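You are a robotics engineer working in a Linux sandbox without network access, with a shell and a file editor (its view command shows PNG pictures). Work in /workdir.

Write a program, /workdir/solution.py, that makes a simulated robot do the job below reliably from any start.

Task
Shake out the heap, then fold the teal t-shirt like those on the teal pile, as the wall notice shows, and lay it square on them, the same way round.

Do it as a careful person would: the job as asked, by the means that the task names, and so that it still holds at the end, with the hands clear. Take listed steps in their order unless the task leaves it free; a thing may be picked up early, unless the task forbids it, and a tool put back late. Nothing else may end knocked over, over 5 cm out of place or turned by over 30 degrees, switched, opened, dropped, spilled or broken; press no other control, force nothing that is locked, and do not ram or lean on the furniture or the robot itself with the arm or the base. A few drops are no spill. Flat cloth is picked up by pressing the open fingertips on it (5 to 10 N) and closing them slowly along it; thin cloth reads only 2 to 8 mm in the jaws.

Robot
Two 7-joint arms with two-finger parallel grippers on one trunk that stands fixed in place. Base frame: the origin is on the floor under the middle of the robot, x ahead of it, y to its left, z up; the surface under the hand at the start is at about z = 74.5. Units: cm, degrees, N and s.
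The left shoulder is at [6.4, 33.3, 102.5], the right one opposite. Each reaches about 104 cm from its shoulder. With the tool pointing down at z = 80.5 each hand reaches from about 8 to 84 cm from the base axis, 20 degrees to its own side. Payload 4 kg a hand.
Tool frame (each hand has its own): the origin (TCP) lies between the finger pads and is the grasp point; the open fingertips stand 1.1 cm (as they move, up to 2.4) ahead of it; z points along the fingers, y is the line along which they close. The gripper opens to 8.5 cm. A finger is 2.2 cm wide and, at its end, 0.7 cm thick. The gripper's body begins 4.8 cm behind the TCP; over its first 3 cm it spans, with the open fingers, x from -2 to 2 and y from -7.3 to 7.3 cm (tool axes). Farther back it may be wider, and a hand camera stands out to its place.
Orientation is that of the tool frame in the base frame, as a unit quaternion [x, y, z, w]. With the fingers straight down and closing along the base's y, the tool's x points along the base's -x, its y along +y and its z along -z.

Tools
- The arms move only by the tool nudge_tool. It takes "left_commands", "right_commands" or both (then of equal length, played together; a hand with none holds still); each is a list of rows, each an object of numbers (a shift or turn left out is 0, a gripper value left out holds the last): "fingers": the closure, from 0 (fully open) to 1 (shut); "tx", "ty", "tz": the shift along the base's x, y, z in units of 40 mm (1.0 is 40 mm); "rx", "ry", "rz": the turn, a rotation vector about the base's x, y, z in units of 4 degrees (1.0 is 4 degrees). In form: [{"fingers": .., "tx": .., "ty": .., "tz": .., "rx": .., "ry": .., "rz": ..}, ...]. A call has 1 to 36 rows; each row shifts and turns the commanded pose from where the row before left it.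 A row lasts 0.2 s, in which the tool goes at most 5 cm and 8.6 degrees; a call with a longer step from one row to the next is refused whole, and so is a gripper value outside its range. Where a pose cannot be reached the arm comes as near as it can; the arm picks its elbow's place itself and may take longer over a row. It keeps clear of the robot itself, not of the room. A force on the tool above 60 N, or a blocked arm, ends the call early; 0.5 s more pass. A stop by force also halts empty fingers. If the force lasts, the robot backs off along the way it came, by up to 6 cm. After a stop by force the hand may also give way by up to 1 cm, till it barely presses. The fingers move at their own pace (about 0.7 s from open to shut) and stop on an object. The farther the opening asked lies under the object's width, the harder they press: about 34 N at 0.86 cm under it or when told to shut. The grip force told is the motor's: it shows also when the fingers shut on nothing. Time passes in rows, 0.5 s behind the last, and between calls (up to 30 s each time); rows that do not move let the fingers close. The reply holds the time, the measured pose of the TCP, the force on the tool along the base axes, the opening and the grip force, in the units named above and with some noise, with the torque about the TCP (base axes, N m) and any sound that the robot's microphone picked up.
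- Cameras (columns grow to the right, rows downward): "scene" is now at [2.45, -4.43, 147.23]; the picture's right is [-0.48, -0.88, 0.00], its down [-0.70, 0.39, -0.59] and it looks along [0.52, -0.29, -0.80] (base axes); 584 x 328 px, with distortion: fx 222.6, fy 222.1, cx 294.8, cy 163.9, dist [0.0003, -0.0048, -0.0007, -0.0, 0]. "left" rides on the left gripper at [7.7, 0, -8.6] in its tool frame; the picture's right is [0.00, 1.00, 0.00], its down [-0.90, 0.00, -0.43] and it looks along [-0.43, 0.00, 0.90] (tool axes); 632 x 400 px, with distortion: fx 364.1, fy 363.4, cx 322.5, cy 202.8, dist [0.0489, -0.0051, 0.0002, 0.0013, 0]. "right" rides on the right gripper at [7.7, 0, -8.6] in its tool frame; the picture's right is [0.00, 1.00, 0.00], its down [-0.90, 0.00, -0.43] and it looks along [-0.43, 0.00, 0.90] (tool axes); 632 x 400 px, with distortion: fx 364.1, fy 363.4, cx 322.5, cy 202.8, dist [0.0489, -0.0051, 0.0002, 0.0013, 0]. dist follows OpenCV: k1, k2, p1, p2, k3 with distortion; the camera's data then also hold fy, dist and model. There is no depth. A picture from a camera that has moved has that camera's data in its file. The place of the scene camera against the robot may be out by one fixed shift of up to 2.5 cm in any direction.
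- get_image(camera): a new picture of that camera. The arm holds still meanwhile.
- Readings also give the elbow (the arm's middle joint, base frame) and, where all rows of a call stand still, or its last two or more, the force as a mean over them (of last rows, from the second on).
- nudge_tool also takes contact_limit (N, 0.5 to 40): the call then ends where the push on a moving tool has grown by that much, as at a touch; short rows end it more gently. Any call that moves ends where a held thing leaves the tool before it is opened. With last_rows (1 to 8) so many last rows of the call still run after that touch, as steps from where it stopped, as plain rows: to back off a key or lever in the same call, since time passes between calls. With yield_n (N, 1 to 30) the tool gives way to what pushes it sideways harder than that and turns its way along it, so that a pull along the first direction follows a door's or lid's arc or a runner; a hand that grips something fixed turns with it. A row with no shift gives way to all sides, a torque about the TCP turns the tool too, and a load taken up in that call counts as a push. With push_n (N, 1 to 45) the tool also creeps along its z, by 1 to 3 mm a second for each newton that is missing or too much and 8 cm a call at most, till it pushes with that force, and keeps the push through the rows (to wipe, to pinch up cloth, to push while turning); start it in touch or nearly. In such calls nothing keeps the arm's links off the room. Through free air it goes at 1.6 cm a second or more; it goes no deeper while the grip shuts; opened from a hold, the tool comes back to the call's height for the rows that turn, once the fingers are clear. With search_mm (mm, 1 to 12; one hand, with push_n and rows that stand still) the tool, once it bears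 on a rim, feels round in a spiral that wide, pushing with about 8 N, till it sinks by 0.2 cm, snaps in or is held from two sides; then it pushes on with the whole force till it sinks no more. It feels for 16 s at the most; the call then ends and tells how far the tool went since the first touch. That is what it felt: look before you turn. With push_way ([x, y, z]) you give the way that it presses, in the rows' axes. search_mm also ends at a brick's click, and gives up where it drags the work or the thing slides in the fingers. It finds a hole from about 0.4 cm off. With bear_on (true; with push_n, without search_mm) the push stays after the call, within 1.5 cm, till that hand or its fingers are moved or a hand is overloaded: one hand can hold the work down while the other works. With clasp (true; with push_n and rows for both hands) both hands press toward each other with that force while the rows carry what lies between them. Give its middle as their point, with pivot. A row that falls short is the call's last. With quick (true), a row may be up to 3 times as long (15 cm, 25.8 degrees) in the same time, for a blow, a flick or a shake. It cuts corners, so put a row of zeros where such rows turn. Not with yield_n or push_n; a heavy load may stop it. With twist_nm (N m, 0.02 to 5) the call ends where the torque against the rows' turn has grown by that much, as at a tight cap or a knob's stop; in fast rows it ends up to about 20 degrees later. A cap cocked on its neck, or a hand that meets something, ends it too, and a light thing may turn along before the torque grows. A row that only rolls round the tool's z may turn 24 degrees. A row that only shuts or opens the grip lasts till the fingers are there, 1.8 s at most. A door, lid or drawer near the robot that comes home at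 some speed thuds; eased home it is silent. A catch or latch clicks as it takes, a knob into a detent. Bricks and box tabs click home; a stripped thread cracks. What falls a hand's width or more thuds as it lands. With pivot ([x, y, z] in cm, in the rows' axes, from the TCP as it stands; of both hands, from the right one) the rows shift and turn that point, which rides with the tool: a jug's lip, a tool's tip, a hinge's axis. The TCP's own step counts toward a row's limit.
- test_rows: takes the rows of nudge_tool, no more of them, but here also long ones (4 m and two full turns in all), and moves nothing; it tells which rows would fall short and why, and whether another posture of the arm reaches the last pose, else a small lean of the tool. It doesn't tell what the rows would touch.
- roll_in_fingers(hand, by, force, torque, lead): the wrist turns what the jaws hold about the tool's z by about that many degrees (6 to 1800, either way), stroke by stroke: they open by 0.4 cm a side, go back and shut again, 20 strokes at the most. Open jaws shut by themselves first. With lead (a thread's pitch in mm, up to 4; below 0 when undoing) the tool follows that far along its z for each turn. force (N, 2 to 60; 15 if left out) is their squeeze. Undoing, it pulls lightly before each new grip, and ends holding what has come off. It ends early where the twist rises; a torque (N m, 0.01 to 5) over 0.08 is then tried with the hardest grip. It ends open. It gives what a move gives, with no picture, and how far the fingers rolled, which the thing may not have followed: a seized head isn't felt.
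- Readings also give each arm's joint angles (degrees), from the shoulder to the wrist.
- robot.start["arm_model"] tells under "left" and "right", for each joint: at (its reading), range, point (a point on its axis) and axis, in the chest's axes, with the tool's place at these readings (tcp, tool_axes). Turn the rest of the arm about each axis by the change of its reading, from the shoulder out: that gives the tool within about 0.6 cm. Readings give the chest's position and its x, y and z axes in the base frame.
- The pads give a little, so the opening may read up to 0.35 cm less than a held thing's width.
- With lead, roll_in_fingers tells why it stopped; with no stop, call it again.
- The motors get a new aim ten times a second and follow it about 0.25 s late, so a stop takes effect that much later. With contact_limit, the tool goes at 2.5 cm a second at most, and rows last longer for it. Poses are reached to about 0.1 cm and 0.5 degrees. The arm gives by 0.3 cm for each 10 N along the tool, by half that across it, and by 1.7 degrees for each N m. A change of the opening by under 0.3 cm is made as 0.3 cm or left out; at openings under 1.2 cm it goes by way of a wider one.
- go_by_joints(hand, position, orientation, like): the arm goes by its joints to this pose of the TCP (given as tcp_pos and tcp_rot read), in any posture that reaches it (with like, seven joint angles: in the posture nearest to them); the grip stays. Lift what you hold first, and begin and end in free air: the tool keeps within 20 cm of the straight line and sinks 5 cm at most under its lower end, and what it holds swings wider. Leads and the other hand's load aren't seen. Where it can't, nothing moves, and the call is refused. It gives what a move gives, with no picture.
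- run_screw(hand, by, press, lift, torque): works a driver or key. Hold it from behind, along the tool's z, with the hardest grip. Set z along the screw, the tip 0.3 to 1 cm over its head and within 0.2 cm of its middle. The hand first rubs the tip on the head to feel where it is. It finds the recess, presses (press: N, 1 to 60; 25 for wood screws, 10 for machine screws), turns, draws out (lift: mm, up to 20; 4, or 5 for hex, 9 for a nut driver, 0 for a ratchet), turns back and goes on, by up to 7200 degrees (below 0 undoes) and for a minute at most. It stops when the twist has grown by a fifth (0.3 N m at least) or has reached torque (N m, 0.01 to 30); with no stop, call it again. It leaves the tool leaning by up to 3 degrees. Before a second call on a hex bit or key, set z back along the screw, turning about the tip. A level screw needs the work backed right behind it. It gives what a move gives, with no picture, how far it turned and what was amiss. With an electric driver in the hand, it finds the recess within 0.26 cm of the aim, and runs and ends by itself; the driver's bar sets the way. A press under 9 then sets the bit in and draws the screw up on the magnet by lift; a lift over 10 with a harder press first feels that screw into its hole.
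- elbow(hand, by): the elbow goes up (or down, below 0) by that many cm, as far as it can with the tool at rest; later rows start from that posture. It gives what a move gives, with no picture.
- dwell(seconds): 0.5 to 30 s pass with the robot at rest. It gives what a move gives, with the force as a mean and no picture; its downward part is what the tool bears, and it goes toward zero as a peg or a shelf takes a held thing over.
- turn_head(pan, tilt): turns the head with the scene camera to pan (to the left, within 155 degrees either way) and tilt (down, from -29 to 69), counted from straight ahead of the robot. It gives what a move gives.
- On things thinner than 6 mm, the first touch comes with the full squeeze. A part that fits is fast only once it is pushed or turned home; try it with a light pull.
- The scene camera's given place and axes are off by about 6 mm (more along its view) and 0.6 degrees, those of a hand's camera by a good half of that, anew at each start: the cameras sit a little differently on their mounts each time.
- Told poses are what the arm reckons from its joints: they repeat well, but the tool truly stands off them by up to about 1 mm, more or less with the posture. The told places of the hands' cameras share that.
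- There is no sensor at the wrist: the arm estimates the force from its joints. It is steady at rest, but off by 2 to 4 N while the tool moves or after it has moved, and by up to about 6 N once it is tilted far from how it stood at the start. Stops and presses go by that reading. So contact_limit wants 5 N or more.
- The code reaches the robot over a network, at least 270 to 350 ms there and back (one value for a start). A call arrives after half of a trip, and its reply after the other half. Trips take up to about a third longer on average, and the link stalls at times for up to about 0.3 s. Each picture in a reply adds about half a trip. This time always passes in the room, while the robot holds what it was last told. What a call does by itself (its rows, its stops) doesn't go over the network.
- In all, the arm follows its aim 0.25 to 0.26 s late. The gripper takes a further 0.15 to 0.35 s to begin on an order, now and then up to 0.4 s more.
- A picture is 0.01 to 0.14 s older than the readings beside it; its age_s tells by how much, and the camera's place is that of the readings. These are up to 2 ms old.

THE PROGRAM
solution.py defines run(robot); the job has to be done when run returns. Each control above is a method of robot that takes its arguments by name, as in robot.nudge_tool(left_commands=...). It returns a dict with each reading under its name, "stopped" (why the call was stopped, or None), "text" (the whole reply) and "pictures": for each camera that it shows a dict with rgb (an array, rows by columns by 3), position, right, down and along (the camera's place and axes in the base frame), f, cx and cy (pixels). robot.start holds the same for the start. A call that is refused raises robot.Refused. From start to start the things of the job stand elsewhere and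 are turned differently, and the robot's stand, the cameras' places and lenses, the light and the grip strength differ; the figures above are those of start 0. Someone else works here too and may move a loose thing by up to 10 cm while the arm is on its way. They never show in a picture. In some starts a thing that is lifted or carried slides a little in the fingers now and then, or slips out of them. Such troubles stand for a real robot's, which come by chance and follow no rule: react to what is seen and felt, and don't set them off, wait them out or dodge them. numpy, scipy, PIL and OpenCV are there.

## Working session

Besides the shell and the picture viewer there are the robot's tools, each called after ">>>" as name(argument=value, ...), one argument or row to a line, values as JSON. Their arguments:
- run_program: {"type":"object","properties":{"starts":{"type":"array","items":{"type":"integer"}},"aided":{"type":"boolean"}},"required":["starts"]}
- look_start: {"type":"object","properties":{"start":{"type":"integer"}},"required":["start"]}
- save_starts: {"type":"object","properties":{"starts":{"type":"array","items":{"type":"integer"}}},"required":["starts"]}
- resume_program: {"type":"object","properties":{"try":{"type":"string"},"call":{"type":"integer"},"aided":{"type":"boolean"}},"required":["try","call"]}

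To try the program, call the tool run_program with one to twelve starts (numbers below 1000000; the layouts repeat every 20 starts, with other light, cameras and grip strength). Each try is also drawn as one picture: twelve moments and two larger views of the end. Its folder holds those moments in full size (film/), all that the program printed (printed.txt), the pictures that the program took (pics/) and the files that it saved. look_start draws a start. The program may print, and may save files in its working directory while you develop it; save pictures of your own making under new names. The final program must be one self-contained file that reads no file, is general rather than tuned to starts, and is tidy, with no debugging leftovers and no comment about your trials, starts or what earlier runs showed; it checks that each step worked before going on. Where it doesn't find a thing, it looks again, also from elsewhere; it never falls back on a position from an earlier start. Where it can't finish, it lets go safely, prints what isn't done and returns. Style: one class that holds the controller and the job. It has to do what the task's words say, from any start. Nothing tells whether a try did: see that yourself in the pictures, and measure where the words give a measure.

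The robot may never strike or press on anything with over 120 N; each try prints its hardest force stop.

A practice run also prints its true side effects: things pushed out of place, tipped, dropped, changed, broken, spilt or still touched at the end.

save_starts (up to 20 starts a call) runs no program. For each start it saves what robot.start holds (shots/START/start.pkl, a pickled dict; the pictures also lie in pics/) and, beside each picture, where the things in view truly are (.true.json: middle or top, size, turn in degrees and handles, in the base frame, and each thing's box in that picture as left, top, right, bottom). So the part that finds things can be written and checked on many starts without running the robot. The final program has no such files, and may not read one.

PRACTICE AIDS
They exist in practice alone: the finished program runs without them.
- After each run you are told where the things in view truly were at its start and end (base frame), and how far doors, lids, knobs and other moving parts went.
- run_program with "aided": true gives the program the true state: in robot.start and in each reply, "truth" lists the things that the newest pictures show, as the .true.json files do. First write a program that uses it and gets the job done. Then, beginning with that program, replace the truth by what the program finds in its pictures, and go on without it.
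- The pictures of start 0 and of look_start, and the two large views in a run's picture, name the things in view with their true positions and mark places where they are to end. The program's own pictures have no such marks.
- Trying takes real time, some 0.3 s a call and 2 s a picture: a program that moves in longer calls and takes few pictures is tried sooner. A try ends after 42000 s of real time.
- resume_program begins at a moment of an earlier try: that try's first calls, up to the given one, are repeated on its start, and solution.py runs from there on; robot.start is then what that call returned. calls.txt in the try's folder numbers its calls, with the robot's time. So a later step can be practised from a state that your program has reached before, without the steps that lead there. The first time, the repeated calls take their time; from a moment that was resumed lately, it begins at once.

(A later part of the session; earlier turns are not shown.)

```bash
cd /workdir/dev; cat src/e_pile.py src/f_stack.py src/g_job.py src/z_run.py; cat x28.py; cat hooks.py
```

```text
    # ------------------------------------------------------------ the pile

    def find_pile(self, near):
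        """Look at the pile from right above it, and note its frame."""
        half = np.array([WIDTH, LENGTH]) / 2
        shape = outline(half * [(-1, .75), (-1, -1), (1, -1), (1, .75)])
        for _ in range(4):
            cloth = patch(self.look(near, PILE_TOP - .6), near, least=300)
            if cloth is None:
                near = np.array([(near[0] + 30) % 90, 78.])
                continue
            frame, share = fit(cloth, shape, [np.r_[at, turn] for at in (cloth.points.mean(0), near)
                                              for turn in range(-30, 31, 15)])
            if share > .6 and np.linalg.norm(frame[:2] - near) < 9:
                self.pile = frame
                return frame
            near = frame[:2]
        raise RuntimeError("the pile is not in view")

    def push_pile(self, goal):
        """Slide the pile along one arc to a frame, with both open fingertips against a long side."""
        start = self.pile
        turn, chord = goal[2] - start[2], goal[:2] - start[:2]
        way = within(np.r_[0, 0, start[2] + turn / 2], chord)
        side = -np.sign(way[0])
        offset = np.clip((side * WIDTH / 2 * way[1] - 300 * np.radians(turn)) / way[0], -11, 11)
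        frames = [np.r_[start[:2] + share * place([0, 0, turn * (share - 1) / 2], chord), start[2] + turn * share]
                  for share in np.linspace(0, 1, 7)]

        def against(frame, clear):
            at = place(frame, [side * (WIDTH / 2 + 1.1 + clear), offset])
            return stance(R, at, frame[2] + 90, OPEN, .5, pitch=0 if side > 0 else 20, heading=0, firm=True)

        ready = against(start, 3.5)
        self.go({R: [shifted(ready, up=16), ready]}, gaps={R: OPEN})
        self.go({R: against(start, -1)}, step=1.2)
        self.go({R: [against(frame, 0) for frame in frames[1:]]}, step=3)
        self.go({R: against(goal, 3.5)}, step=2)
        self.play()

    def move_pile(self, goal, tolerance):
        """Push the pile until it lies this near to a frame."""
        for _ in range(3):
            self.push_pile(goal)
            miss = within(goal, self.find_pile(goal[:2])[:2])
            if abs(miss[0]) < tolerance:
                return
        raise RuntimeError("the pile did not go where it was pushed")

    # ------------------------------------------------------------ turning over onto the pile

    def find_package(self, near):
        """Look at the folded shirt from above: its frame and size."""
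        frame, size = box(self.shirt_in(self.look(near, 1.0), near))
        if abs(size[0] - WIDTH) > 4.5 or abs(size[1] - LENGTH) > 4.5:
            raise RuntimeError("the folded shirt is not the size of those on the pile")
        return frame, size

    def slide_package(self):
        """Draw the folded shirt to the left under the fingertips of both hands."""
        frame, size = self.find_package(np.array([LAID[0], 66]))
        marks = {L: [5 - size[0] / 2, 4.5 - size[1] / 2], R: [6.5 - size[0] / 2, 24 - size[1] / 2]}
        starts, ends = ({hand: stance(hand, place(f, mark), f[2], 2, .6, pitch=18)
                         for hand, mark in marks.items()} for f in (frame, PACKAGE))
        self.go({hand: [shifted(p, up=10), shifted(p, up=3)] for hand, p in starts.items()}, gaps={L: 2, R: 2})
        self.go(starts, step=1.5)
        self.play()
        self.bear(starts, 8)
        self.go({hand: shifted(p, up=self.poses[hand][2] - starts[hand][2]) for hand, p in ends.items()}, step=3)
        self.go({hand: shifted(p, up=8) for hand, p in ends.items()})

    def fetch_pile(self):
        """Slide the pile up beside the folded shirt, where both hands reach it."""
        frame, size = self.package = self.find_package(PACKAGE[:2])
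        self.home = self.find_pile(self.pile[:2])
        for room, tolerance in ((9, 5), (3, 1)):
            goal = place(frame, [(size[0] + WIDTH) / 2 + room, LANDING[1]])
            self.move_pile(np.r_[goal, frame[2] + LANDING[2]], tolerance)

    def turn_over(self):
        """Take the left edge with both hands and roll the shirt over, low, onto the pile.

        The hands turn with the cloth, as far as the arms allow, so that its halves keep together.
        """
        frame, size = self.package
        cloth = self.shirt_in(self.look(frame[:2], 1.0), frame[:2])
        grips = {}
        for hand, inside, inward in ((L, [8, 8 if FLIP_CORNER else 4] - size / 2, FLIP_CORNER), (R, [0, FLIP_FAR - size[1] / 2], 0)):
            inward += frame[2]
            edge = edge_along(cloth, place(frame, inside), inward + 180, 22)
            if edge is None:
                raise RuntimeError("the folded shirt's edge is not in view")
            grips[hand] = dict(at=edge + 2.35 * unit(inward), closing=inward, gap=5.5, firm=True, heading=inward + 90,
                               **(dict(scoop=22, pitch=10) if hand == L and FLIP_CORNER else dict(scoop=18, pitch=25)))
        self.pinch(grips, force=12, rise=1.5)
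        self.stacked = True
        turn = self.pile[2] - LANDING[2]
        mirror = np.r_[self.pile[:2] - place([0, 0, turn], LANDING[:2]), turn]
        paths = {L: [], R: []}
        for hand in paths:
            start = self.poses[hand]
            end = place(mirror, within(frame, grips[hand]["at"]) * [-1, 1])
            for share, height, turned in zip((.1, .27, .6, .82, 1), (.6 * FLIP_TOP, .92 * FLIP_TOP, FLIP_TOP, FLIP_TOP, FLIP_HEIGHT), FLIP_TIMING):
                tips = np.r_[start[:2] + share * (end - start[:2]), height]
                if hand == L:
                    lean = start[3:5] + share * ((22, 24) - start[3:5])
                    paths[L].append(np.r_[tips, lean, start[5] - FLIP_ROLL * share ** .8])
                else:
                    over = Rotation.from_rotvec(np.r_[unit(turn + 90), 0] * FLIP_TURN * turned, degrees=True)
                    paths[R].append(pose_from(tips, over.as_matrix() @ attitude(start), start[5]))
        self.go(paths, step=4)
        self.creep({L: FLIP_OPEN, R: FLIP_OPEN}, 4, .15 * unit(turn), .02)
        self.go({hand: shifted(self.poses[hand], (FLIP_STROKE - (hand == L)) * unit(turn - .5 * FLIP_CORNER * (hand == L))) for hand in paths}, step=2)
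        self.go({hand: shifted(self.poses[hand], up=7) for hand in paths})

    def check_stack(self):
        """See that the shirt lies face up and square on the pile."""
        self.look(self.pile[:2], PILE_TOP + 1)

    def return_pile(self):
        """Slide the pile back to where it stood."""
        if self.home is not None:
            self.find_pile(self.pile[:2])
            self.move_pile(self.home, 1.5)
            self.home = None

    # ------------------------------------------------------------ the job

    def let_go(self):
        """Put down on the table what a hand still holds, and lift both hands clear."""
        self.rows = []
        for hand in (L, R):
            self.resync(hand)
        carrier = next((hand for hand in (R, L) if self.holds(hand) and self.poses[hand][2] > 12), None)
        free = [hand for hand in (L, R) if hand != carrier]
        self.creep({hand: max(self.gap(hand), 4.5) for hand in free}, 5)
        self.go({hand: shifted(self.poses[hand], up=max(0, 12 - self.poses[hand][2])) for hand in free})
        if carrier != L:
            self.go({L: self.aside()})
        self.play()
        if carrier:
            here = self.poses[carrier]
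            spot = np.clip(here[:2], (-32, 62), (25 if self.home is None else -26, 72))
            self.go({carrier: [pose(spot, max(here[2], 25), 100, 30), pose(spot, 7, 100, 20)]})
            self.release([carrier], 90, gap=5)
            self.play()
            self.end = spot

    def clear_pile(self):
        """Take the shirt off the pile again, if it lies there."""
        if not self.stacked:
            return
        cloth = patch(self.look(self.pile[:2] - (8, 0), 2), self.pile[:2], least=300)
        if cloth is None:
            raise RuntimeError("the pile is not in view")
        beyond = (np.abs(within(self.pile, cloth.rim)) - (WIDTH / 2, LENGTH / 2)).max(1) * (cloth.rim[:, 1] > NEAR_EDGE + 2)
        if beyond.max() > 8:
            tip = cloth.rim[np.argmax(beyond)]
            grip = dict(at=tip - 3 * unit(outward(cloth, tip)), closing=outward(cloth, tip) + 90, height=.4)
        else:
            grip = dict(at=place(self.pile, [-8, 12]), closing=self.pile[2], height=PILE_TOP + .6)
        self.stacked = False
        self.pinch({R: dict(grip, gap=6)})
        self.go({R: [shifted(self.poses[R], up=25), pose((-34, 70), 70, 130, 75)]})
        self.play()
        self.let_go()

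    def attempt(self, *steps):
        """Take these steps in turn. Returns what went wrong, with the hands free, or None."""
        try:
            for step in steps:
                step()
            return None
        except (RuntimeError, self.robot.Refused) as error:
            trouble = f"{step.__name__.replace('_', ' ')}: {error}"
        for _ in range(2):
            try:
                self.let_go()
                break
            except (RuntimeError, self.robot.Refused):
                continue
        return trouble

    def locate_pile(self):
        self.find_pile(np.array([60, 77.]) if self.pile is None else self.pile[:2])

    def work(self):
        """Do the job, beginning anew from the heap where a step goes wrong."""
        for _ in range(ATTEMPTS):
            trouble = self.attempt(
                self.clear_pile, self.return_pile, self.locate_pile,
                self.hang_and_shake, self.spread_by_the_ends, self.lay_by_a_side,
                self.fold_sides, self.fold_hem,
                self.slide_package, self.fetch_pile, self.turn_over, self.check_stack)
            if trouble is None:
                break
            print(f"A step went wrong ({trouble}).")
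        else:
            print("Not done: the shirt does not lie neatly folded on the pile.")
        if self.attempt(self.return_pile) and self.attempt(self.return_pile):
            print("Not done: the pile is not back in its place.")


def run(robot):
    ShirtFolder(robot).work()
k=start_no()%20; V={}
ATTEMPTS=2
if k%4==1: V.update(FLIP_TOP=14)
if k%4==2: V.update(FLIP_ROLL=50,FLIP_HEIGHT=6,FLIP_TIMING=(.15,.45,.8,1,1))
if k%4==3: V.update(FLIP_CORNER=0,FLIP_ROLL=0)
if k%3==1: V.update(TIP_BITE=2.5)
if k%3==2: V.update(SIDE_Z=(1.6,2.4),SIDE_OPEN=1.6)
globals().update(V)
def old_like(c,span):
    c.go(abreast([pose((-33,50),22,90,35),pose((-40,52),59,95,55)],[pose((-16,0),27,90,50),pose((-34,0),69,116,80)],span)); c.creep({L:0,R:0},2)
    c.go(abreast([pose((-33,55),50,92,50),pose((9,55.5),10,60,30,70),pose((16,55.5),4,52,30,65)],[pose((-24,0),57,110,70),pose((22,0),11,86,26),pose((29,0),4,82,22)],span)); c.release((L,R),0,gap=4.5)
def peek(c):
    if k%2: c.lay_to_the_right=lambda span:old_like(c,span)
    pinch,creep=c.pinch,c.creep
    def p(grips,**k):
        c.log('   grips',[(h[0],np.round(g['at'],1).tolist(),stance(h,**g)[3:].round().tolist()) for h,g in grips.items()]); pinch(grips,**k)
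        if c.step=='turn_over': c.robot.get_image(camera=L); c.robot.get_image(camera=R)
    def r(gaps,*a,**k):
        if c.step=='turn_over' and gaps.get(L)==FLIP_OPEN: c.play(); c.robot.get_image(camera=L); c.robot.get_image(camera='scene')
        creep(gaps,*a,**k)
    c.pinch,c.creep=p,r
    for s in 'clear_pile return_pile let_go hang_and_shake spread_by_the_ends lay_by_a_side lay_to_the_right find_side fold_left_side fold_right_side fold_hem slide_package fetch_pile turn_over check_stack'.split():
        def w(*a,f=getattr(c,s),s=s):
            c.log('==',s); c.step=s; r=f(*a)
            if s=='find_side': c.log('   side',r.side,'flat',r.flat,'printed',round(r.cloth.printed),'tucked',round(r.tucked,1),'slack',round(r.slack,1))
            if s=='check_stack':
                c.go({R:shifted(c.poses[R],(10,0),-12)}); c.play(); c.robot.get_image(camera=R); c.go({R:shifted(c.poses[R],(-20,0))}); c.play(); c.robot.get_image(camera=R)
            return r
        w.__name__=s; setattr(c,s,w)
def job(c):
    c.log(V); peek(c); c.robot.turn_head(pan=-38,tilt=42); c.work()
def run(robot): dev(robot,job,minutes=165)


# ---- dev hooks
import json, os, sys, time
np.set_printoptions(precision=1, suppress=True, linewidth=190)
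DRY = bool(os.environ.get('DRY'))
def start_no():
    try: return int(os.getcwd().split('start')[-1])
    except Exception: return int(os.environ.get('START', 0))
def tt(p): return (np.asarray(p, float) - ORIGIN) @ AXES.T
class Spy:
    def __init__(s, r):
        s.r = r; s.start = r.start; s.Refused = r.Refused; s.t0 = time.time(); s.out = sys.stdout if DRY else open('log.txt', 'w'); s.n = 0; s.last = r.start; s.slabs = None; s.shirt = None; s.prev = ''; s.limit = None
        s.log('begin', time.strftime('%H:%M:%S'))
    def log(s, *a): s.out.write(' '.join(map(str, a)) + '\n'); s.out.flush()
    def who(s):
        f = sys._getframe(2); o = []
        while f:
            if f.f_code.co_name not in ('play', 'view', 'run', 'dev', '<module>', 'f', 'work') and 'self' in f.f_locals and isinstance(f.f_locals['self'], ShirtFolder): o.append(f.f_code.co_name)
            f = f.f_back
        return '<'.join(o[:2])
    def nudge_tool(s, **k):
        if s.limit and time.time() > s.limit: raise KeyboardInterrupt
        r = s.last = s.r.nudge_tool(**k); s.n += 1; o = f"#{s.n}[{r['t']:.1f}|{time.time()-s.t0:.0f}] {s.who()}({len(k.get('left_commands') or k.get('right_commands'))})"
        for h in (L, R):
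            if h + '_commands' in k:
                p = tt(np.array(r[h+'_tcp_pos']) + 2.4 * Rotation.from_quat(r[h+'_tcp_rot']).as_matrix()[:, 2])
                o += f" {h[0].upper()}{p} F{(AXES@r[h+'_ft_force']).round().astype(int)} g{r[h+'_finger_gap']:.2f}" + (f" q{','.join(str(round(x)) for x in r[h+'_joint angles'])}" if DRY or r['stopped'] or len(k.get(h+'_commands')) > 9 else '')
        for l in r['text'].split('\n'):
            if l and not l.startswith(('t:', 'left_', 'right_', 'chest', 'head pan', 'stops so far', 'taken')) and 'allow a turn' not in l: o += '\n   ! ' + l[:200]
        s.log(o); return r
    def get_image(s, camera):
        r = s.r.get_image(camera=camera); s.n += 1; tr = r.get('truth'); o = ''; sl = []
        for t in (tr['things'] if isinstance(tr, dict) else tr or []):
            if 'own_corners' in t: s.shirt = t; o += f" shirt {tt(t['own_corners']).round(1).tolist()} neck {tt(t['neck'])} open {t['lies_open']} top {t['top_z']-74.5:.1f}"
            elif 'folded' in t['name']: sl.append(np.r_[tt(t['centre']), t['yaw'] + 135])
        if sl: s.slabs = sorted(sl, key=lambda x: -x[2]); o += ' pile ' + ' '.join(str(x[[0, 1, 3]]) for x in s.slabs)
        s.log(f'#{s.n} pic {camera}' + (o if o != s.prev else '')); s.prev = o; return r
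    def turn_head(s, **k): s.n += 1; s.last = s.r.turn_head(**k); return s.last
    def elbow(s, **k):
        s.n += 1; s.last = r = s.r.elbow(**k); s.log(f"#{s.n}[{r['t']:.1f}] elbow {k} q{np.round(r[k['hand']+'_joint angles'])} {r['stopped']}"); return r
    def go_by_joints(s, **k):
        s.n += 1; s.last = r = s.r.go_by_joints(**k); s.log(f"#{s.n}[{r['t']:.1f}] joints {k['hand']} like{np.round(k['like'])} q{np.round(r[k['hand']+'_joint angles'])} {r['stopped']}"); return r
    def dwell(s, **k): s.n += 1; s.last = s.r.dwell(**k); return s.last
def dev(robot, f, minutes=None):
    spy = Spy(robot); c = ShirtFolder(spy); c.log = spy.log; g = globals(); g['print'] = spy.log
    if minutes: spy.limit = time.time() + 60 * minutes
    for name in ('fit', 'box', 'fold_line'):
        def wrap(fn=g[name], name=name):
            def w(*a, **k):
                r = fn(*a, **k); spy.log('  ', name, sys._getframe(1).f_code.co_name, r[0], np.round(r[1], 2).tolist()); return r
            return w
        g[name] = wrap()
    try: f(c)
    except RuntimeError as e: spy.log('ERROR', e)
    except KeyboardInterrupt: spy.log('LATE')
    finally: json.dump({k: np.asarray(v).tolist() for k, v in spy.last.items() if 'joint angles' in k or 'gap' in k}, open('end.json', 'w'))
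```

```bash
cd /workdir/dev; cat n0.py; echo ------; cat n1.py; echo ------; cat loc.py; echo -----; cat hands.py; cat par.sh
```

```text
"""no-flip studies: collar near"""
from fl3 import *
th=.2
def roll(a,z,at,R0):
    s=a-at; arc=np.pi*R0*.92; t=np.clip(s/arc,0,1)*np.pi; r=R0-z; e=np.maximum(s-arc,0)
    return np.where(s>0,at+r*np.sin(t)-e,a),np.where(s>0,R0-r*np.cos(t),z)
def settle(S,X,T): S.put(X); S.cl.still=0; S.r.w.advance(T); return S.cl.X.astype(float)
def strip(k,u0=-12,v0=49.5,pile=None):
    S=Sim(mu_t=.6,mu_c=.8,th=th,**CFG[k]); S.cl.set_pile(300,0,0)
    X,_=pickle.load(open(f'/tmp/ss{k}.pkl','rb')); X=X.astype(float); c=(X[:,0].max()+X[:,0].min())/2
    X=np.c_[u0-(X[:,0]-c),v0+(X[:,1].max()-X[:,1]),X[:,2]]
    if pile is not None:
        S.cl.set_pile(*pile); d=np.clip((X[:,1]-pile[1]-18.6)/9,0,1); X[:,2]+=3.95*(1-d*d*(3-2*d))
    settle(S,X,.8); return S
def sidev(S,tag):
    X=S.cl.X.astype(float); p=S.cl.pile; S.cl.pile=(300,0,0)
    S.snap(tag,box=(20,122,48,100),sc=2.3,X=np.c_[X[:,1],X[:,2]+52,-X[:,0]+40]); S.cl.pile=p
def go(S,K,speed=4,film=0):
    """K: {i:[poses]}; from the hands' present poses"""
    x=S.x; W=S.r.w; Z=np.zeros(3); KK={i:[(*(W.h[i].p+2.4*W.h[i].R[:,2]),W.h[i].R)]+[(*p[:3],x.attitude(p)) for p in K[i]] for i in K}
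    frames(S,Z,KK,speed)
def now(S,i,near=90): h=S.r.w.h[i]; return S.x.pose_from(h.p+2.4*h.R[:,2],h.R,near)
def over(S,u0=-12,base=0,vf=49.5,inx=2,bite=.6,gap=4,top=23,back=20,end=3,lean=(55,-20),over_=0,film=0,shape=((.45,1.08),(.85,.7))):
    """fold the shoulders over; vf = where the fold is to lie"""
    x=S.x; X=S.cl.X.astype(float); G={}
    for i,s in enumerate((-1,1)):
        u=u0+s*(13.9-inx); e=X[np.abs(X[:,0]-u)<.8,1].min(); G[i]=(u,e+bite,90,gap,6,0)
    Z=np.zeros(3); st=grab(S,Z,G,base); P=[now(S,i,180) for i in (0,1)]; ve=vf+33.5+over_
    way=[(G[0][1],2.2),(vf-6.5,9),(vf-back,top)]+[(vf-back+a*(ve-vf+back)*.85,b*top) for a,b in shape]+[(ve,end)]
    for n,(v,z) in enumerate(way):
        f=np.clip((v-55)/(ve-55),0,1)
        go(S,{i:[np.r_[G[i][0]+(.3,-.3)[1-i],v,z+base,0,lean[i]*f,P[i][5]]] for i in (0,1)})
        if film and n: sidev(S,str(n))
    drop(S)
    X=S.cl.X.astype(float); return np.array([u0,vf+18,0.])
def drag(S,fr,tag,ys=(-14,5),bite=2.35,gap=2,lift=7,end=5.6,scoop=18,w=28.6):
    x=S.x; X=S.cl.X.astype(float); P=x.within(fr,X[:,:2]); e=P[:,0].max(); pile=np.r_[x.place(fr,[e+gap+14.3,0]),fr[2]]; S.cl.set_pile(*pile); G={}
    for i,y in enumerate(ys): G[i]=(P[np.abs(P[:,1]-y)<1,0].max()-bite,y,180,5.5,scoop,-25)
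    grab(S,fr,G); Q=[now(S,i) for i in (0,1)]; d=x.unit(fr[2])*(gap+28.6)
    for s,z in ((0,2),(.12,lift),(.85,lift),(1,end)): go(S,{i:[np.r_[Q[i][:2]+s*d,z,Q[i][3:]]] for i in (0,1)})
    drop(S); score(S,pile,tag)
if __name__=='__main__':
    k=int(sys.argv[1]); S=strip(k); S.snap('strip',box=(-40,16,44,122),sc=3)
    def a():
        S.snap('strip',box=(-40,16,44,122),sc=3); fr=over(S,film=1); score(S,fr,'C1',0); S.save(f'cc{k}'); drag(S,fr,'drag')
    ims=branch(S,[a]); S=strip(k,pile=(-12,68,0))
    def b():
        S.snap('strip',box=(-40,16,44,122),sc=3); fr=over(S,base=3.9,film=1); score(S,np.array([-12,68,0.]),'C2')
    RD.sheet(ims+branch(S,[b]),10,f'o{k}.png')
------
"""variant T: turn over by the open end"""
from n0 import *
def pack(k,yf=33.6,skew=0,fr=(0,70,0)):
    S=Sim(mu_t=.6,mu_c=.8,th=th,**CFG[k]); S.cl.set_pile(300,0,0); x=S.x; M=S.cl.M
    X=pickle.load(open(f'/tmp/ss{k}.pkl','rb'))[0].astype(float); y0=X[:,1]-52; y,z=roll(-y0,X[:,2],-yf,X[:,2].max()+1.3); y=-y
    X=settle(S,np.c_[X[:,0]+skew*np.clip((29-y0)/29,0,1),y+30,z],1.2); m=M[:,1]>35; P=X[:,:2]-[(X[m,0].max()+X[m,0].min())/2,(X[:,1].max()+X[:,1].min())/2]
    X=settle(S,np.c_[x.place(np.array(fr,float),P),X[:,2]],.3); print('pack',np.ptp(X[:,:2],axis=0),'hem short of collar',(X[:,1].max()-X[S.cl.near(0,0),1]).round(1),flush=True); return S
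def turn(S,tag,inx=2.2,out=.6,gap=7.5,scoop=15,ang=0,end=3,lean=(20,-20),extra=0,film=0,spread=.3,td=0):
    """in the study the pile lies in line, on the robot's side; the hands do not swing round"""
    x=S.x; X=S.cl.X.astype(float); M=S.cl.M; G={}; Z=np.zeros(3); m=M[:,1]>55; v0=X[:,1].min(); Ln=np.ptp(X[:,1])
    for i,s in enumerate((-1,1)):
        u=s*((s*X[m,0]).max()-inx); e=X[np.abs(X[:,0]-u)<.8,1].max(); d=-90-s*ang; at=np.array([u,e])+(gap/2-out)*x.unit(d); G[i]=(*at,d,gap,scoop,0)
    grab(S,Z,G); P=[now(S,i,180) for i in (0,1)]; W=S.r.w; print('   held',[(len(h.ids),int((M[h.ids,1]<20).sum())) for h in W.h])
    def to(v,z,f=None): go(S,{i:[np.r_[G[i][0]+spread*(2*i-1),v,z,0,P[i][4]*.5 if f is None else -lean[i]*f,P[i][5]]] for i in (0,1)})
    to(G[0][1],3); to(v0+21,20); to(v0+4,34); to(v0+4,41); W.advance(.6)
    if film: sidev(S,'hang'); S.snap('front',box=(-21,21,48,100),sc=3,X=np.c_[S.cl.X[:,0],S.cl.X[:,2]+52,S.cl.X[:,1]])
    # shift the whole scene so that the pile's far edge lies under the fold
    hl=41-S.cl.X[:,2].min(); S.cl.x[1,:S.cl.n]+=45; S.cl.xp[1,:S.cl.n]+=45; S.cl.stamp+=5
    for h in W.h: h.p=h.p+[0,45,0]
    vt=v0+49; pile=np.array([0,vt-16.5+td,180.]); S.cl.set_pile(*pile); ve=pile[1]-18.6+4+(37.2-Ln)/2-extra
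    to(vt,3.9+hl+.5); to(vt-1.5,3.9+hl-3)
    if film: sidev(S,'touch')
    to(vt+(ve-vt)*.55,3.9+hl*.5,.5)
    if film: sidev(S,'half')
    to(ve+2,3.9+end+3,1); to(ve,3.9+end,1)
    if film: sidev(S,'end')
    drop(S); score(S,pile,tag)
if __name__=='__main__':
    k=int(sys.argv[1]); S=pack(k,34.6); S.save(f'tt{k}'); close(S,np.array([0,70,0.]),'pack',0); ims=S.ims
    RD.sheet(ims+branch(S,[lambda:turn(S,'g7.5',film=1),lambda:turn(S,'g6',gap=6),lambda:turn(S,'diag',ang=35,inx=.8,gap=7)]),7,f'o{k}.png')
------
"""local robot = mock arms + my cloth model.  S=Sim(srcdir, overrides); S.c = ShirtFolder"""
import sys,os,glob,types,time,pickle
sys.path.insert(0,'/workdir/dev')
import cloth as CL, hands as HS, render as RD, mock as MK
import numpy as np, cv2
from scipy.spatial.transform import Rotation as Rot
np.set_printoptions(precision=1,suppress=True,linewidth=170)
PAT=dict(hem=(25,0),pit=(25.3,40),cuff=(30,38.8),tip=(37,50.5),sh=(22.5,61),neck=(7.5,65.7))
class Robot(MK.Mock):
    def __init__(s,x,n=0,**kw):
        super().__init__(n); s.x=x; s.w=HS.World(H=PAT,**{**dict(Lb=1.55,mu_c=.8,mu_t=.45),**kw}); s.c=s.w.c; s.c.set_pile(65.7,76.2,-4); s.H=dict(zip(('left','right'),s.w.h)); s.film=None; s.verbose=True
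        s.sync()
    def tab(s,p,R): return s.x.AXES@(p-s.x.ORIGIN),s.x.AXES@R
    def sync(s):
        for h in s.arm: s.H[h].p,s.H[h].R=s.tab(*s.arm[h].fk(s.q[h])[:2])
    def rep(s):
        for h in s.arm: s.gap[h]=0 if s.H[h].read<.01 else min(s.H[h].read,.9) if s.H[h].state=='held' else s.H[h].read
        r=super().rep()
        for h in s.arm:
            c,Rm,_,_=s.arm[h].fk(s.q[h]); z=c[2]-74.5+(2.4-s.x.fingertip_retreat(s.gap[h]))*Rm[2,2]-1.1*abs(Rm[2,0])-(s.gap[h]/2+.7)*abs(Rm[2,1]); r[h+'_ft_force']=np.array([0,0,9. if z<1 else 0])
        return r
    def nudge_tool(s,left_commands=None,right_commands=None,quick=False,**kw):
        C={h:r for h,r in (('left',left_commands),('right',right_commands)) if r}; n=len(next(iter(C.values()))); cur={h:s.arm[h].fk(s.q[h])[:2] for h in C}
        for i in range(n):
            for h in C:
                r=C[h][i]; p,R=cur[h]
                cur[h]=p+4*np.array([r[k] for k in('tx','ty','tz')]),Rot.from_rotvec(np.radians(4*np.array([r[k] for k in('rx','ry','rz')]))).as_matrix()@R
                if 'fingers' in r: s.H[h].aim=8.5*(1-r['fingers'])
            s.w.advance(.22,[s.tab(*cur[h]) if h in C else None for h in ('left','right')])
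            if s.film is not None and any(len(h.ids) for h in s.w.h): s.film.append(s.c.X.copy())
        s.w.advance(.6); r=super().nudge_tool(left_commands,right_commands,quick)
        if s.verbose and (r['text'] or s.clear[0]<11): print('  ',r['text'].strip(),'clear',s.clear)
        return r
    def elbow(s,hand,by): return s.rep()
    def get_image(s,camera):
        x=s.x; p=dict(s.start['pictures'][camera]); c,Rm,_,_=s.arm[camera].fk(s.q[camera])
        p.update(position=c+Rm@[7.7,0,-8.6],right=Rm@[0,1,0],down=Rm@[-.903,0,-.43],along=Rm@[-.43,0,.903])
        im=np.full(p['rgb'].shape,(150,160,158),np.uint8); Hh,W=im.shape[:2]
        poly=x.place(s.c.pile,np.array([(-1,-1),(1,-1),(1,1),(-1,1)])*[14.3,18.3]); P=x.outline(np.r_[poly,poly[:1]])[0]
        cv2.fillPoly(im,[(np.stack(x.project(p,np.c_[P,0*P[:,0]+3.3]),1).clip(-3e3,3e3)*8).astype(np.int32)],(40,110,115),shift=3)
        X=s.c.X.astype(float); al=x.AXES@p['along']; z=(X-x.AXES@(p['position']-x.ORIGIN))@al
        tid,B,D=RD.raster(np.stack(x.project(p,X),1),z,s.c.T,W,Hh); m=tid>=0; im=im.reshape(-1,3); im[m]=RD.cloth_pixels(s.c,X,tid[m],B[m],al).clip(0,255)
        p['rgb']=im.reshape(Hh,W,3); return {'pictures':{camera:p}}
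class Sim:
    def __init__(s,src='src',over={},n=0,extra='',**kw):
        s.x=x=types.ModuleType('x'); exec(''.join(open(f).read() for f in sorted(glob.glob(f'/workdir/dev/{src}/[a-y]*_*.py')))+extra,x.__dict__); x.__dict__.update(over)
        s.r=Robot(x,n,**kw); s.cl=s.r.c; s.f=x.ShirtFolder(s.r); s.f.pile=np.array(s.cl.pile,float); s.ims=[]
    def flat(s,u,v,turn,up=False):
        m=s.x.place([u,v,turn],[0,32]); s.cl.flat(*m,turn+90,up); s.r.w.advance(.4)
    def snap(s,tag='',box=(-50,40,40,122),sc=3.6,el=90,X=None):
        im=np.ascontiguousarray(RD.view(s.cl,X,box=box,s=sc,el=el)); cv2.putText(im,f'{tag} {(s.cl.X if X is None else X)[:,2].max():.1f}',(3,12),0,.4,(0,0,255),1)
        for u in range(-40,41,10): cv2.line(im,(int((u-box[0])*sc),im.shape[0]-8),(int((u-box[0])*sc),im.shape[0]),(0,0,0))
        s.ims.append(im); return im
    def do(s,*steps,snap=True):
        for st in steps:
            t=time.time(); getattr(s.f,st)(); s.f.play(); print(st,f'{time.time()-t:.0f}s',flush=True)
            if snap: s.snap(st)
    def at(s,*P): return np.array([s.r.w.at(*p) for p in P])
    def save(s,k): pickle.dump((s.cl.X.copy(),s.cl.pile),open(f'/tmp/{k}.pkl','wb'))
    def load(s,k):
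        X,p=pickle.load(open(f'/tmp/{k}.pkl','rb')); s.put(X); s.cl.set_pile(*p); s.f.pile=np.array(p,float)
    def put(s,X):
        for h in s.r.w.h: h.drop()
        s.cl.x[:,:s.cl.n]=X.T; s.cl.v[:]=0; s.cl.stamp+=5; s.cl.still=0; s.r.w.advance(.1)
    def side(s,tag='',X=None):
        """view from the left (v to the right), for hanging shapes"""
        X=np.array(s.cl.X if X is None else X,float); Y=np.c_[X[:,1]-80,X[:,2]+45,-X[:,0]+60]; p=s.cl.pile; s.cl.pile=(300,0,0); im=s.snap(tag,X=Y); s.cl.pile=p; return im
def branch(S,jobs,par=1):
    """run each job (callable) in a forked copy; gather the images"""
    out=[]; tag=os.getpid()
    for a in range(0,len(jobs),par):
        ps=[]
        for i in range(a,min(a+par,len(jobs))):
            sys.stdout.flush(); p=os.fork()
            if not p:
                S.ims=[]
                try: jobs[i]()
                except Exception as e: print('ERR',i,repr(e)); S.ims+=[np.zeros((20,20,3),np.uint8)]*2
                pickle.dump(S.ims,open(f'/tmp/br{tag}_{i}.pkl','wb')); sys.stdout.flush(); os._exit(0)
            ps.append(p)
        for p in ps: os.waitpid(p,0)
    for i in range(len(jobs)): out+=pickle.load(open(f'/tmp/br{tag}_{i}.pkl','rb'))
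    return out
-----
"""Gripper model on top of my cloth simulator (table frame, z from the table top)."""
from cloth import *
from scipy.spatial.transform import Rotation as Rot
def down(close,tilt=0,az=0):
    """tool frame: fingers closing along azimuth close"""
    a=np.radians(close); y=np.array([np.cos(a),np.sin(a),0]); z=np.array([0,0,-1.]); R=np.c_[np.cross(y,z),y,z]
    b=np.radians(az); return Rot.from_rotvec(np.radians(tilt)*np.array([np.sin(b),-np.cos(b),0])).as_matrix()@R
def tip_ahead(gap): return 2.4-1.3*(gap/8.5)**2.6
class Hand:
    def __init__(s,cl):
        s.c=cl; s.p=np.array([0,0,200.]); s.R=down(0); s.gap=8.5; s.aim=8.5; s.ids=np.zeros(0,int); s.loc=np.zeros((0,3)); s.state='open'; s.read=8.5; s.layers=0; s.depth=99
    def local(s): return (s.c.X-s.p)@s.R
    def drop(s):
        c=s.c; c.w[s.ids]=1; had=len(s.ids); s.ids=np.zeros(0,int); s.state='open'; c.still=0
        if had:
            v=c.v.copy(); near=np.r_[np.linalg.norm(c.X-s.p,axis=1)<9,np.zeros(c.N-c.n,bool)]
            for i in range(14): c.v[:]=0; c.step(1 if i<8 else 2)
            c.v[:]=v*~near
    def fingers(s,dt):
        c=s.c
        if s.aim>s.gap+1e-6:
            if len(s.ids): s.drop()
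            s.gap=min(s.aim,s.gap+12*dt); s.read=s.gap; s.state='open'
        elif s.aim<s.gap-1e-6 and s.state!='held':
            g=max(s.aim,s.gap-6*dt); tz=tip_ahead(s.gap)
            if s.state=='open':
                L=s.local(); pad=(np.abs(L[:,0])<1.1+.42*c.h)&(L[:,2]<tz+.7+1.1*abs(s.R[2,0]))&(L[:,2]>-4)&(c.w[:c.n]>0)
                if (pad&(np.abs(L[:,1])<s.gap/2+1.2)).any():
                    i=np.nonzero(pad&(np.abs(np.abs(L[:,1])-s.gap/2-.35)<.5*c.h)&(L[:,2]>tz-3))[0]
                    s.ids=i; s.loc=L[i].copy(); s.sg=np.sign(L[i,1]); c.w[i]=0; s.state='closing'; s.z0=c.X[i,2].copy(); s.g0=s.gap
                    s.mid=np.nonzero(pad&(np.abs(L[:,1])<s.gap/2)&(c.w[:c.n]>0))[0]
            if s.state=='closing':
                c.still=0; y=s.loc[:,1]-s.sg*(s.gap-g)/2; s.loc[:,1]=s.sg*np.maximum(s.sg*y,.3+.8*(s.z0-.1).clip(0,1.2))
                L=(c.X[s.mid]-s.p)@s.R; over=L[:,1]-L[:,1].clip(-g/2-.2,g/2+.2)
                c.v[:,s.mid]+=(-s.R[:,1][:,None]*over*(9000*dt)+np.array([0,0,2200*dt])[:,None]).astype(F)
                if g<.9:
                    L=s.local(); i=np.union1d(s.ids,s.mid[np.abs(L[s.mid,1])<1.3]); i=i[(L[i,2]<tz+1.2)]
                    c.w[s.ids]=1; s.ids=i; s.loc=L[i].copy(); c.w[i]=0; s.state='held' if len(i) else 'open'
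                    s.read=min(2.5,.14+.018*len(i)*(c.h/1.9)**2); s.gap=g=s.read
            if s.state!='held': s.gap=s.read=g
    def drive(s,p,R,dt):
        s.p,s.R=p,R
        if len(s.ids):
            T=s.loc@R.T+p
            if s.state=='closing': T[:,2]=s.z0
            T[:,2]=np.maximum(T[:,2],.1); s.c.v[:,s.ids]=((T-s.c.X[s.ids])/dt).T
class World:
    def __init__(s,**kw):
        s.c=Cloth(**kw); s.h=[Hand(s.c),Hand(s.c)]; s.t=0; s.awake=0; s.on_frame=None; s.ft=0
    def advance(s,T,goal=None):
        """goal: per hand (p,R) or None"""
        c=s.c; goal=goal or [None,None]; A=[]
        for h,g in zip(s.h,goal):
            g=g or (h.p,h.R); A.append((h.p.copy(),h.R.copy(),np.asarray(g[0],float),Rot.from_matrix(g[1]@h.R.T).as_rotvec()))
            if len(h.ids) and (np.abs(A[-1][2]-h.p).max()>1e-3 or np.abs(A[-1][3]).max()>1e-4): c.still=0
        t=0
        while t<T-1e-9:
            sleep=c.still>.25
            if sleep: dt=min(.02,T-t)
            else:
                k=c.plan(); dt=k*c.dt
            t+=dt; f=min(1,t/T)
            for h,(p0,R0,p1,w) in zip(s.h,A):
                h.fingers(dt); th=np.linalg.norm(w)*f; R=R0
                if th>1e-9:
                    a=w*f/th; K=np.array([[0,-a[2],a[1]],[a[2],0,-a[0]],[-a[1],a[0],0]]); R=(np.eye(3)+np.sin(th)*K+(1-np.cos(th))*K@K)@R0
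                h.drive(p0+(p1-p0)*f,R,dt)
            if not sleep:
                c.step(k); s.awake+=dt
                moving=any(len(h.ids) and (h.state=='closing' or np.abs(a[2]-a[0]).max()>1e-3) for h,a in zip(s.h,A))
                c.still=c.still+dt if not moving and np.percentile(np.abs(c.v[:,:c.n:7]).max(0),97)<.7 else 0
                if c.still>.25: c.v[:]=0
        s.t+=t
    # direct helpers for strategy tests
    def pinch(s,spots,gap=4.5):
        for h,q in zip(s.h,spots):
            if q is None: continue
            h.drop(); h.gap=h.aim=gap; h.R=down(q[2]); h.p=np.array([q[0],q[1],(q[3] if len(q)>3 else 0)+2.3]); h.aim=0
        s.advance(gap/6+.1)
    def path(s,L=None,R=None,speed=22,turn=(0,0)):
        n=len(L if L is not None else R)
        for k in range(n):
            g=[None if P is None else (np.array(P[k],float),Rot.from_euler('z',a/n,degrees=True).as_matrix()@h.R) for P,h,a in zip((L,R),s.h,turn)]
            s.advance(max(.05,max(np.linalg.norm(x[0]-h.p) for x,h in zip(g,s.h) if x)/speed),g)
    def release(s,which=(0,1),wait=.8):
        s.advance(.3)
        for k in which: s.h[k].aim=5
        s.advance(wait)
    def at(s,px,py): return s.c.X[s.c.near(px,py)].astype(float)
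def crossings(c):
    X=c.X.astype(float); E,T=c.E,c.T
    m=cKDTree(X[E].mean(1)).sparse_distance_matrix(cKDTree(X[T].mean(1)),c.h*1.15,output_type='ndarray'); e,t=E[m['i']],T[m['j']]
    k=~(e[:,:,None]==t[:,None,:]).any((1,2)); e,t=e[k],t[k]
    o=X[e[:,0]]; d=X[e[:,1]]-o; a=X[t[:,0]]; e1=X[t[:,1]]-a; e2=X[t[:,2]]-a; p=np.cross(d,e2); det=(e1*p).sum(1)+1e-12; s=o-a; u=(s*p).sum(1)/det; q=np.cross(s,e1); v=(d*q).sum(1)/det; w=(e2*q).sum(1)/det
    k=(u>0)&(v>0)&(u+v<1)&(w>0)&(w<1); e,t=e[k],t[k]; far=np.linalg.norm(c.M[e[:,0],:2]-c.M[t[:,0],:2],axis=1)>5
    return int((~far).sum()),int(far.sum()),e,t
def hang(w,m0,m1,r=2.2):
    """start hanging from two pattern points, hands along v"""
    c=w.c
    for h in w.h: h.drop()
    d=np.subtract(m1,m0); D=np.hypot(*d); e=d/D; nrm=np.array([e[1],-e[0]]); P=c.M[:,:2]-m0
    sg=1 if (P@nrm).mean()>0 else -1
    rng=np.random.default_rng(int(D*100)); a=P@e; b=P@nrm*sg
    c.x[:,:c.n]=c.M[:,2]*.13*sg+.8*np.sin(a/7+rng.uniform(0,6))*b/50+.004*np.minimum(b,0)**2*rng.choice([-1,1]),a-D/2+76,85-b; c.v[:]=0; c.still=0; c.stamp+=5
    for h,m in zip(w.h,(m0,m1)):
        j=np.nonzero(np.hypot(*(c.M[:,:2]-m).T)<r)[0]; h.R=down(90); h.p=c.X[j].mean(0).astype(float); h.ids=j; h.loc=h.local()[j]; c.w[j]=0; h.state='held'; h.aim=h.gap=0
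    return D
#!/bin/bash
# par.sh script : runs script 1 and script 2, stacks o1/o2
export OMP_NUM_THREADS=1 OPENBLAS_NUM_THREADS=1; s=$1; shift; rm -f o1.png o2.png
python3 $s 1 "$@" > /tmp/p1.txt 2>&1 & python3 $s 2 "$@" > /tmp/p2.txt 2>&1; wait; tail -n 40 /tmp/p1.txt /tmp/p2.txt
python3 -c "
import cv2,numpy as np
a=[i for i in (cv2.imread(f'o{k}.png') for k in (1,2)) if i is not None]; w=max(i.shape[1] for i in a)
cv2.imwrite('o.png',np.vstack([np.pad(i,((0,0),(0,w-i.shape[1]),(0,0))) for i in a]))"
```

View /workdir/start0/pics/000_scene.png

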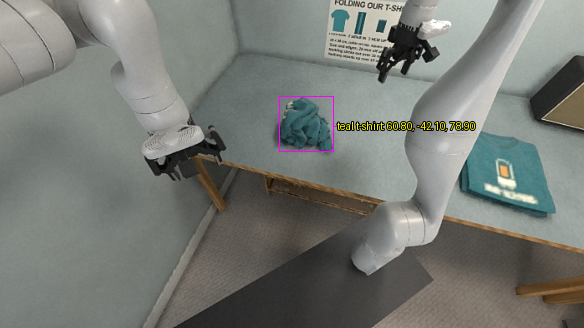

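```bash
cd /workdir/dev; cat t1.py; cat fl3.py; cat fl2.py | head -60; ls ../runs | tail -15
```

```text
"""t1.py FILTER runs: top views of the looks; FILTER = step, or after:step"""
from st import *
def looks(run):
    fs=sorted(f for f in glob.glob(f'/workdir/runs/{run}/pics/*.png') if not os.path.basename(f).startswith('000'))
    out=[];k=0;step=prev=None;cur=None
    for l in open(f'/workdir/runs/{run}/log.txt'):
        if l.startswith('== '): prev=step; step=l.split()[1]; cur=None
        elif re.match(r'#\d+ pic',l):
            if k>=len(fs): break
            n=os.path.basename(fs[k])[:-4];k+=1
            if cur is None: cur=types.SimpleNamespace(step=step,prev=prev,pics=[],fits=[],truth=None,grips=[],run=run,call=int(l[1:].split()[0])); out.append(cur)
            cur.pics.append(n)
            if ' shirt ' in l: cur.truth=np.array(eval(l.split(' shirt ')[1].split(' neck')[0]))
        elif l.startswith(('   fit','   box','   fold_line')):
            if out: out[-1].fits.append(l.strip()); cur=None
        elif l.startswith('   grips'):
            if out and not out[-1].grips: out[-1].grips+= [g[1] for g in eval(l[9:])]
            cur=None
        elif 'pinch' in l or 'push' in l: cur=None
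    return out
if __name__=='__main__':
    flt=sys.argv[1]; ims=[]
    for r in sys.argv[2:]:
        r=os.path.basename(r.rstrip('/'))
        for g in looks(r):
            if flt in (g.step,f'after:{g.prev}'):
                F=frames(g); pts=[]
                if g.step=='find_side' and len(F)>=2:
                    side=1 if g.prev=='fold_left_side' else -1; pts=[x.place(F[0],x.flank(side)[0])[::2],x.place(F[1],x.sleeve(side)[0])[::2]]
                if g.truth is not None: pts.append(g.truth[:,:2])
                ims.append(draw(view(g),eval(os.environ.get('BOX','(-48,42,40,121)')),pts,sc=float(os.environ.get('SC',1)),label=f"{r[9:]}#{g.call} "+' '.join(f.split()[-1] for f in g.fits[:3])))
    sheet(ims[int(os.environ.get('A',0)):int(os.environ.get('B',20))],int(os.environ.get('C',5))); print(len(ims))
from fl2 import *
CFG={1:dict(h=1.4,Lb=1.05,dt=6e-4),2:dict(h=1.4,Lb=1.3,dt=4e-4)}
def setup(k,name=None):
    S=Sim(mu_t=.6,mu_c=.8,th=.2,**CFG[k]); S.load(name or f'pp{k}'); S.cl.set_pile(300,0,0); S.r.w.advance(.2); return S
def rot(ax,deg): return Rot.from_rotvec(np.asarray(ax,float)*np.radians(deg)).as_matrix()
def axes(x,F,closing,scoop=0,pitch=0):
    """jaws close along F-azimuth closing; tips lean by scoop that way and by pitch to its left"""
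    a=F[2]+closing; y=np.r_[x.unit(a),0]; z=np.array([0,0,-1.]); A=np.c_[np.cross(y,z),y,z]; n=np.r_[x.unit(a+90),0]
    return rot(n,-scoop)@rot(y,pitch)@A
def grab(S,F,G,base=0):
    """G: {i:(x,y,closing,gap,scoop,pitch)} in frame F"""
    x=S.x; W=S.r.w; st={}
    for i,(a,b,cl,gap,sc,pi) in G.items():
        A=axes(x,F,cl,sc,pi); tips=np.r_[x.place(F,[a,b]),base]+x.fingertip_retreat(gap)*A[:,2]; tips[:2]+=.8*np.clip(4*A[2,0],-1,1)*A[:2,0]; tips[2]+=1.1*abs(A[2,0])+(gap/2+.7)*abs(A[2,1])
        h=W.h[i]; h.drop(); h.gap=h.aim=gap; h.R=A; h.p=tips-2.4*A[:,2]-[0,0,.4]; h.aim=0; st[i]=tips,A
    W.advance(1.2); return st
def carry(S,F,st,K,speed=4,film=0):
    """K: {i:[(x,y,z,rot about F's y, yaw)]} keyframes in frame F"""
    x=S.x; V=np.r_[x.unit(F[2]+90),0]; P={i:np.array([np.r_[x.within(F,st[i][0][:2]),st[i][0][2],0,0]]+[np.r_[k,0,0][:5] for k in K[i]],float) for i in K}
    d=np.max([np.maximum(np.linalg.norm(np.diff(p[:,:3],axis=0),axis=1)/speed,np.abs(np.diff(p[:,3:],axis=0)).max(1)/10) for p in P.values()],0); run=np.r_[0,np.cumsum(d)]; n=int(np.ceil(run[-1]))
    for j,m in enumerate(np.linspace(0,run[-1],n+1)[1:]):
        Q={i:np.array([np.interp(m,run,c) for c in p.T]) for i,p in P.items()}
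        direct(S,{i:[(np.r_[x.place(F,q[:2]),q[2]],rot(V,q[3])@rot([0,0,1],q[4])@st[i][1])] for i,q in Q.items()})
        if film and (j+1)%int(np.ceil(n/film))==0: front(S,str(j))
def drop(S,which=(0,1)):
    S.r.w.advance(.3)
    for i in which: S.r.w.h[i].aim=3
    S.r.w.advance(1.2)
def score(S,fr,tag,base=3.9):
    x=S.x; X=S.cl.X.astype(float); P=x.within(fr,X[:,:2]); (cx,cy),(w,h),an=cv2.minAreaRect(P.astype(np.float32))
    while an>45: an-=90; w,h=h,w
    tid,B,D=RD.raster(np.c_[(P[:,0]+30)*2,(30-P[:,1])*2],250-X[:,2],S.cl.T,120,120); H=(250-D-base)[tid>=0]
    Q=x.within([cx,cy,an],P); n=lambda a,b:Q[S.cl.near(a,b)]
    print(f'{tag:14s} box {w:.1f}x{h:.1f} at {cx:.1f},{cy:.1f} turn {an:.0f} fill {len(H)/4/w/h:.2f} neck {n(0,64)[0]:.1f} hem {n(0,0)} z med {np.median(H):.1f} p95 {np.percentile(H,95):.1f} max {H.max():.1f}',flush=True); close(S,fr,tag,base)
def on_pile(S,dx=30.5,dy=0,turn=0):
    p=np.r_[S.x.place(F,[dx,dy]),F[2]+turn]; S.cl.set_pile(*p); return p
def run(S,J,k,cols=6): RD.sheet(branch(S,J),cols,f'o{k}.png')
def turned(S,deg,to=None):
    x=S.x; X=S.cl.X.astype(float); G=np.r_[F[:2] if to is None else to,F[2]+deg]; S.put(np.c_[x.place(G,x.within(F,X[:,:2])),X[:,2]])
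import signal
def run(S,J,k,cols=6,limit=100):
    def lim(j):
        def g():
            def late(*a): raise TimeoutError
            signal.signal(signal.SIGALRM,late); signal.alarm(limit); t=time.time(); j(); print(f'    {time.time()-t:.0f}s',flush=True)
        return g
    RD.sheet(branch(S,[lim(j) for j in J]),cols,f'o{k}.png')
def frames(S,F,K,speed=4,film=0):
    """K: {i:[(x,y,z,A)]} keyframes incl. the start; A = tool axes"""
    from scipy.spatial.transform import Slerp
    x=S.x; P={i:np.array([k[:3] for k in K[i]],float) for i in K}; Rs={i:Rot.from_matrix([k[3] for k in K[i]]) for i in K}
    d=np.max([np.maximum(np.linalg.norm(np.diff(P[i],axis=0),axis=1)/speed,np.degrees((Rs[i][1:]*Rs[i][:-1].inv()).magnitude())/12) for i in K],0)+1e-6; run=np.r_[0,np.cumsum(d)]; n=int(np.ceil(run[-1])); sl={i:Slerp(run,Rs[i]) for i in K}
    for j,m in enumerate(np.linspace(0,run[-1]-1e-9,n+1)[1:]):
        Q={i:np.array([np.interp(m,run,c) for c in p.T]) for i,p in P.items()}
        direct(S,{i:[(np.r_[x.place(F,q[:2]),q[2]],sl[i](m).as_matrix())] for i,q in Q.items()})
        if film and (j+1)%int(np.ceil(n/film))==0: front(S,str(j))
PROF=((.1,9),(.27,17),(.6,19),(.8,19),(1,6.8))
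def flip(S,tag,Lg=(2.35,4,0,5.5,18,25),Rg=(2.35,23.5,0,5.5,18,25),roll=0,rolls=(.12,.33,.6,.75,1),rr=83,rs=(.1,.27,.6,.8,1),prof=PROF,Lend=(0,0),Rend=(0,0),gap=2.2,lean=(17,28),Lz=0,film=0,post=None,w=28.6):
    """grips: (from left edge, from fold, closing, gap, scoop, pitch)"""
    def j():
        x=S.x; pile=on_pile(S,w/2+14.3+gap); V=np.r_[x.unit(F[2]+90),0]
        st=grab(S,F,{i:(g[0]-w/2,g[1]-18.6,*g[2:]) for i,g in enumerate((Lg,Rg))}); K={}
        for i,(g,de) in enumerate(((Lg,Lend),(Rg,Rend))):
            tips,A=st[i]; a=np.r_[x.within(F,tips[:2]),tips[2]]; e=np.array([w/2+gap+28.6-g[0]+de[0],a[1]+de[1]]); K[i]=[(*a,A)]; p0=x.pose_from(tips,A,90)
            for n,(s,z) in enumerate(prof):
                B=rot(V,rr*rs[n])@A if i else x.attitude(np.r_[0,0,0,p0[3:5]+s*(lean-p0[3:5]),p0[5]-roll*rolls[n]])
                K[i].append((*(a[:2]+s*(e-a[:2])),z+(0 if i else Lz*np.sin(np.pi*s)),B))
        frames(S,F,K,film=film); drop(S); score(S,pile,tag)
        if post: post(pile); score(S,pile,tag+'+')
    return j
"""flip studies, second version"""
from fl import *
F=np.array([-22.5,72.5,9])
def fold(a,z,at,R0):
    """fold the part with a>at back over, about a roll of radius R0"""
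    s=a-at; arc=np.pi*R0*.8; th=np.clip(s/arc,0,1)*np.pi; r=R0-z
    return np.where(s>0,at+r*np.sin(th)-np.maximum(s-arc,0),a),np.where(s>0,R0-r*np.cos(th),z)
def build(h,Lb,mu_t=.6,mu_c=.8,th=.15,yf=31.2,**k):
    S=Sim(h=h,Lb=Lb,mu_t=mu_t,mu_c=mu_c,th=th,**k); x=S.x; M=S.cl.M; W=S.r.w
    a,y,z=-M[:,0],M[:,1].copy(),th*1.1-M[:,2]*th*.55
    a,z=fold(-a,z,13.3,.6); a=-a; a,z=fold(a,z,13.2,.9)
    S.put(np.c_[a,y+52,z]); S.cl.still=0; W.advance(1.); X=S.cl.X.astype(float); print('strip',np.ptp(X[:,0]),X[:,2].max(),HS.crossings(S.cl)[:2])
    y,z=fold(-(X[:,1]-52),X[:,2],-yf,X[:,2].max()+.15); y=-y
    S.put(np.c_[x.place(F,np.c_[X[:,0],y-(y.max()+y.min())/2]),z]); S.cl.still=0; W.advance(1.5); print(HS.crossings(S.cl)[:2]); return S
def front(S,tag):
    X=S.cl.X.astype(float); P=S.x.within(F,X[:,:2]); p=S.cl.pile; S.cl.pile=(300,0,0)
    S.snap(tag,box=(-18,50,48,85),sc=3.4,X=np.c_[P[:,0],X[:,2]+52,P[:,1]+40]); S.cl.pile=p
if __name__=='__main__':
    k=int(sys.argv[1]); t=time.time(); S=build(1.25,(1.0,1.3)[k-1],dt=(5e-4,3.5e-4)[k-1]); stats(S,F,'pk'); close(S,F,'pk',0); S.save(f'pp{k}'); print(time.time()-t)
    x=S.x; f=S.f; L,R=x.L,x.R; P=x.within(F,S.cl.X[:,:2]); w=np.ptp(P[:,0]); size=np.array([w,np.ptp(P[:,1])]); pile=np.r_[x.place(F,[(w+28.6)/2+2.2,0]),F[2]]; S.cl.set_pile(*pile)
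    W=S.r.w; st={}; V=np.r_[x.unit(F[2]+90),0]; paths={}
    for i,(hand,y) in enumerate(((L,4),(R,23))):
        p=x.stance(hand,x.place(F,[-w/2+2.35,y-size[1]/2]),F[2],5.5,scoop=18,pitch=25,firm=True); tips,ax=p[:3],x.attitude(p)
        h=W.h[i]; h.drop(); h.gap=h.aim=5.5; h.R=ax; h.p=tips-2.4*ax[:,2]-[0,0,.4]; h.aim=0; st[i]=tips+[0,0,1.5],ax
    W.advance(1.2)
    for i,y in enumerate((4,23)):
        tips,ax=st[i]; end=np.r_[x.place(pile,[14.3-2.5,y-size[1]/2]),6.8]
        sh=np.interp(np.linspace(0,1,20),[0,.13,.3,.58,.76,1],[0,.1,.27,.6,.8,1]); z=np.interp(sh,[0,.1,.27,.6,.8,1],[tips[2],9,17,19,19,6.8])
        paths[i]=[(np.r_[(tips+s*(end-tips))[:2],zz],Rot.from_rotvec(V*np.radians((0,53)[i])*s).as_matrix()@ax) for s,zz in zip(sh,z)]
    for a in range(0,20,4): direct(S,{i:p[a:a+4] for i,p in paths.items()}); front(S,str(a))
    for h in W.h: h.aim=3
    W.advance(1.5); stats(S,pile,'027'); close(S,pile,'027'); print(time.time()-t)
    RD.sheet(S.ims[:2]+S.ims[-2:]+S.ims[2:-2],5,f'o{k}.png')
027_start7
027_start8
027_start9
028_start16
028_start17
028_start18
028_start19
028_start20
028_start21
028_start22
028_start23
028_start26
028_start28
028_start32
028_start33
```

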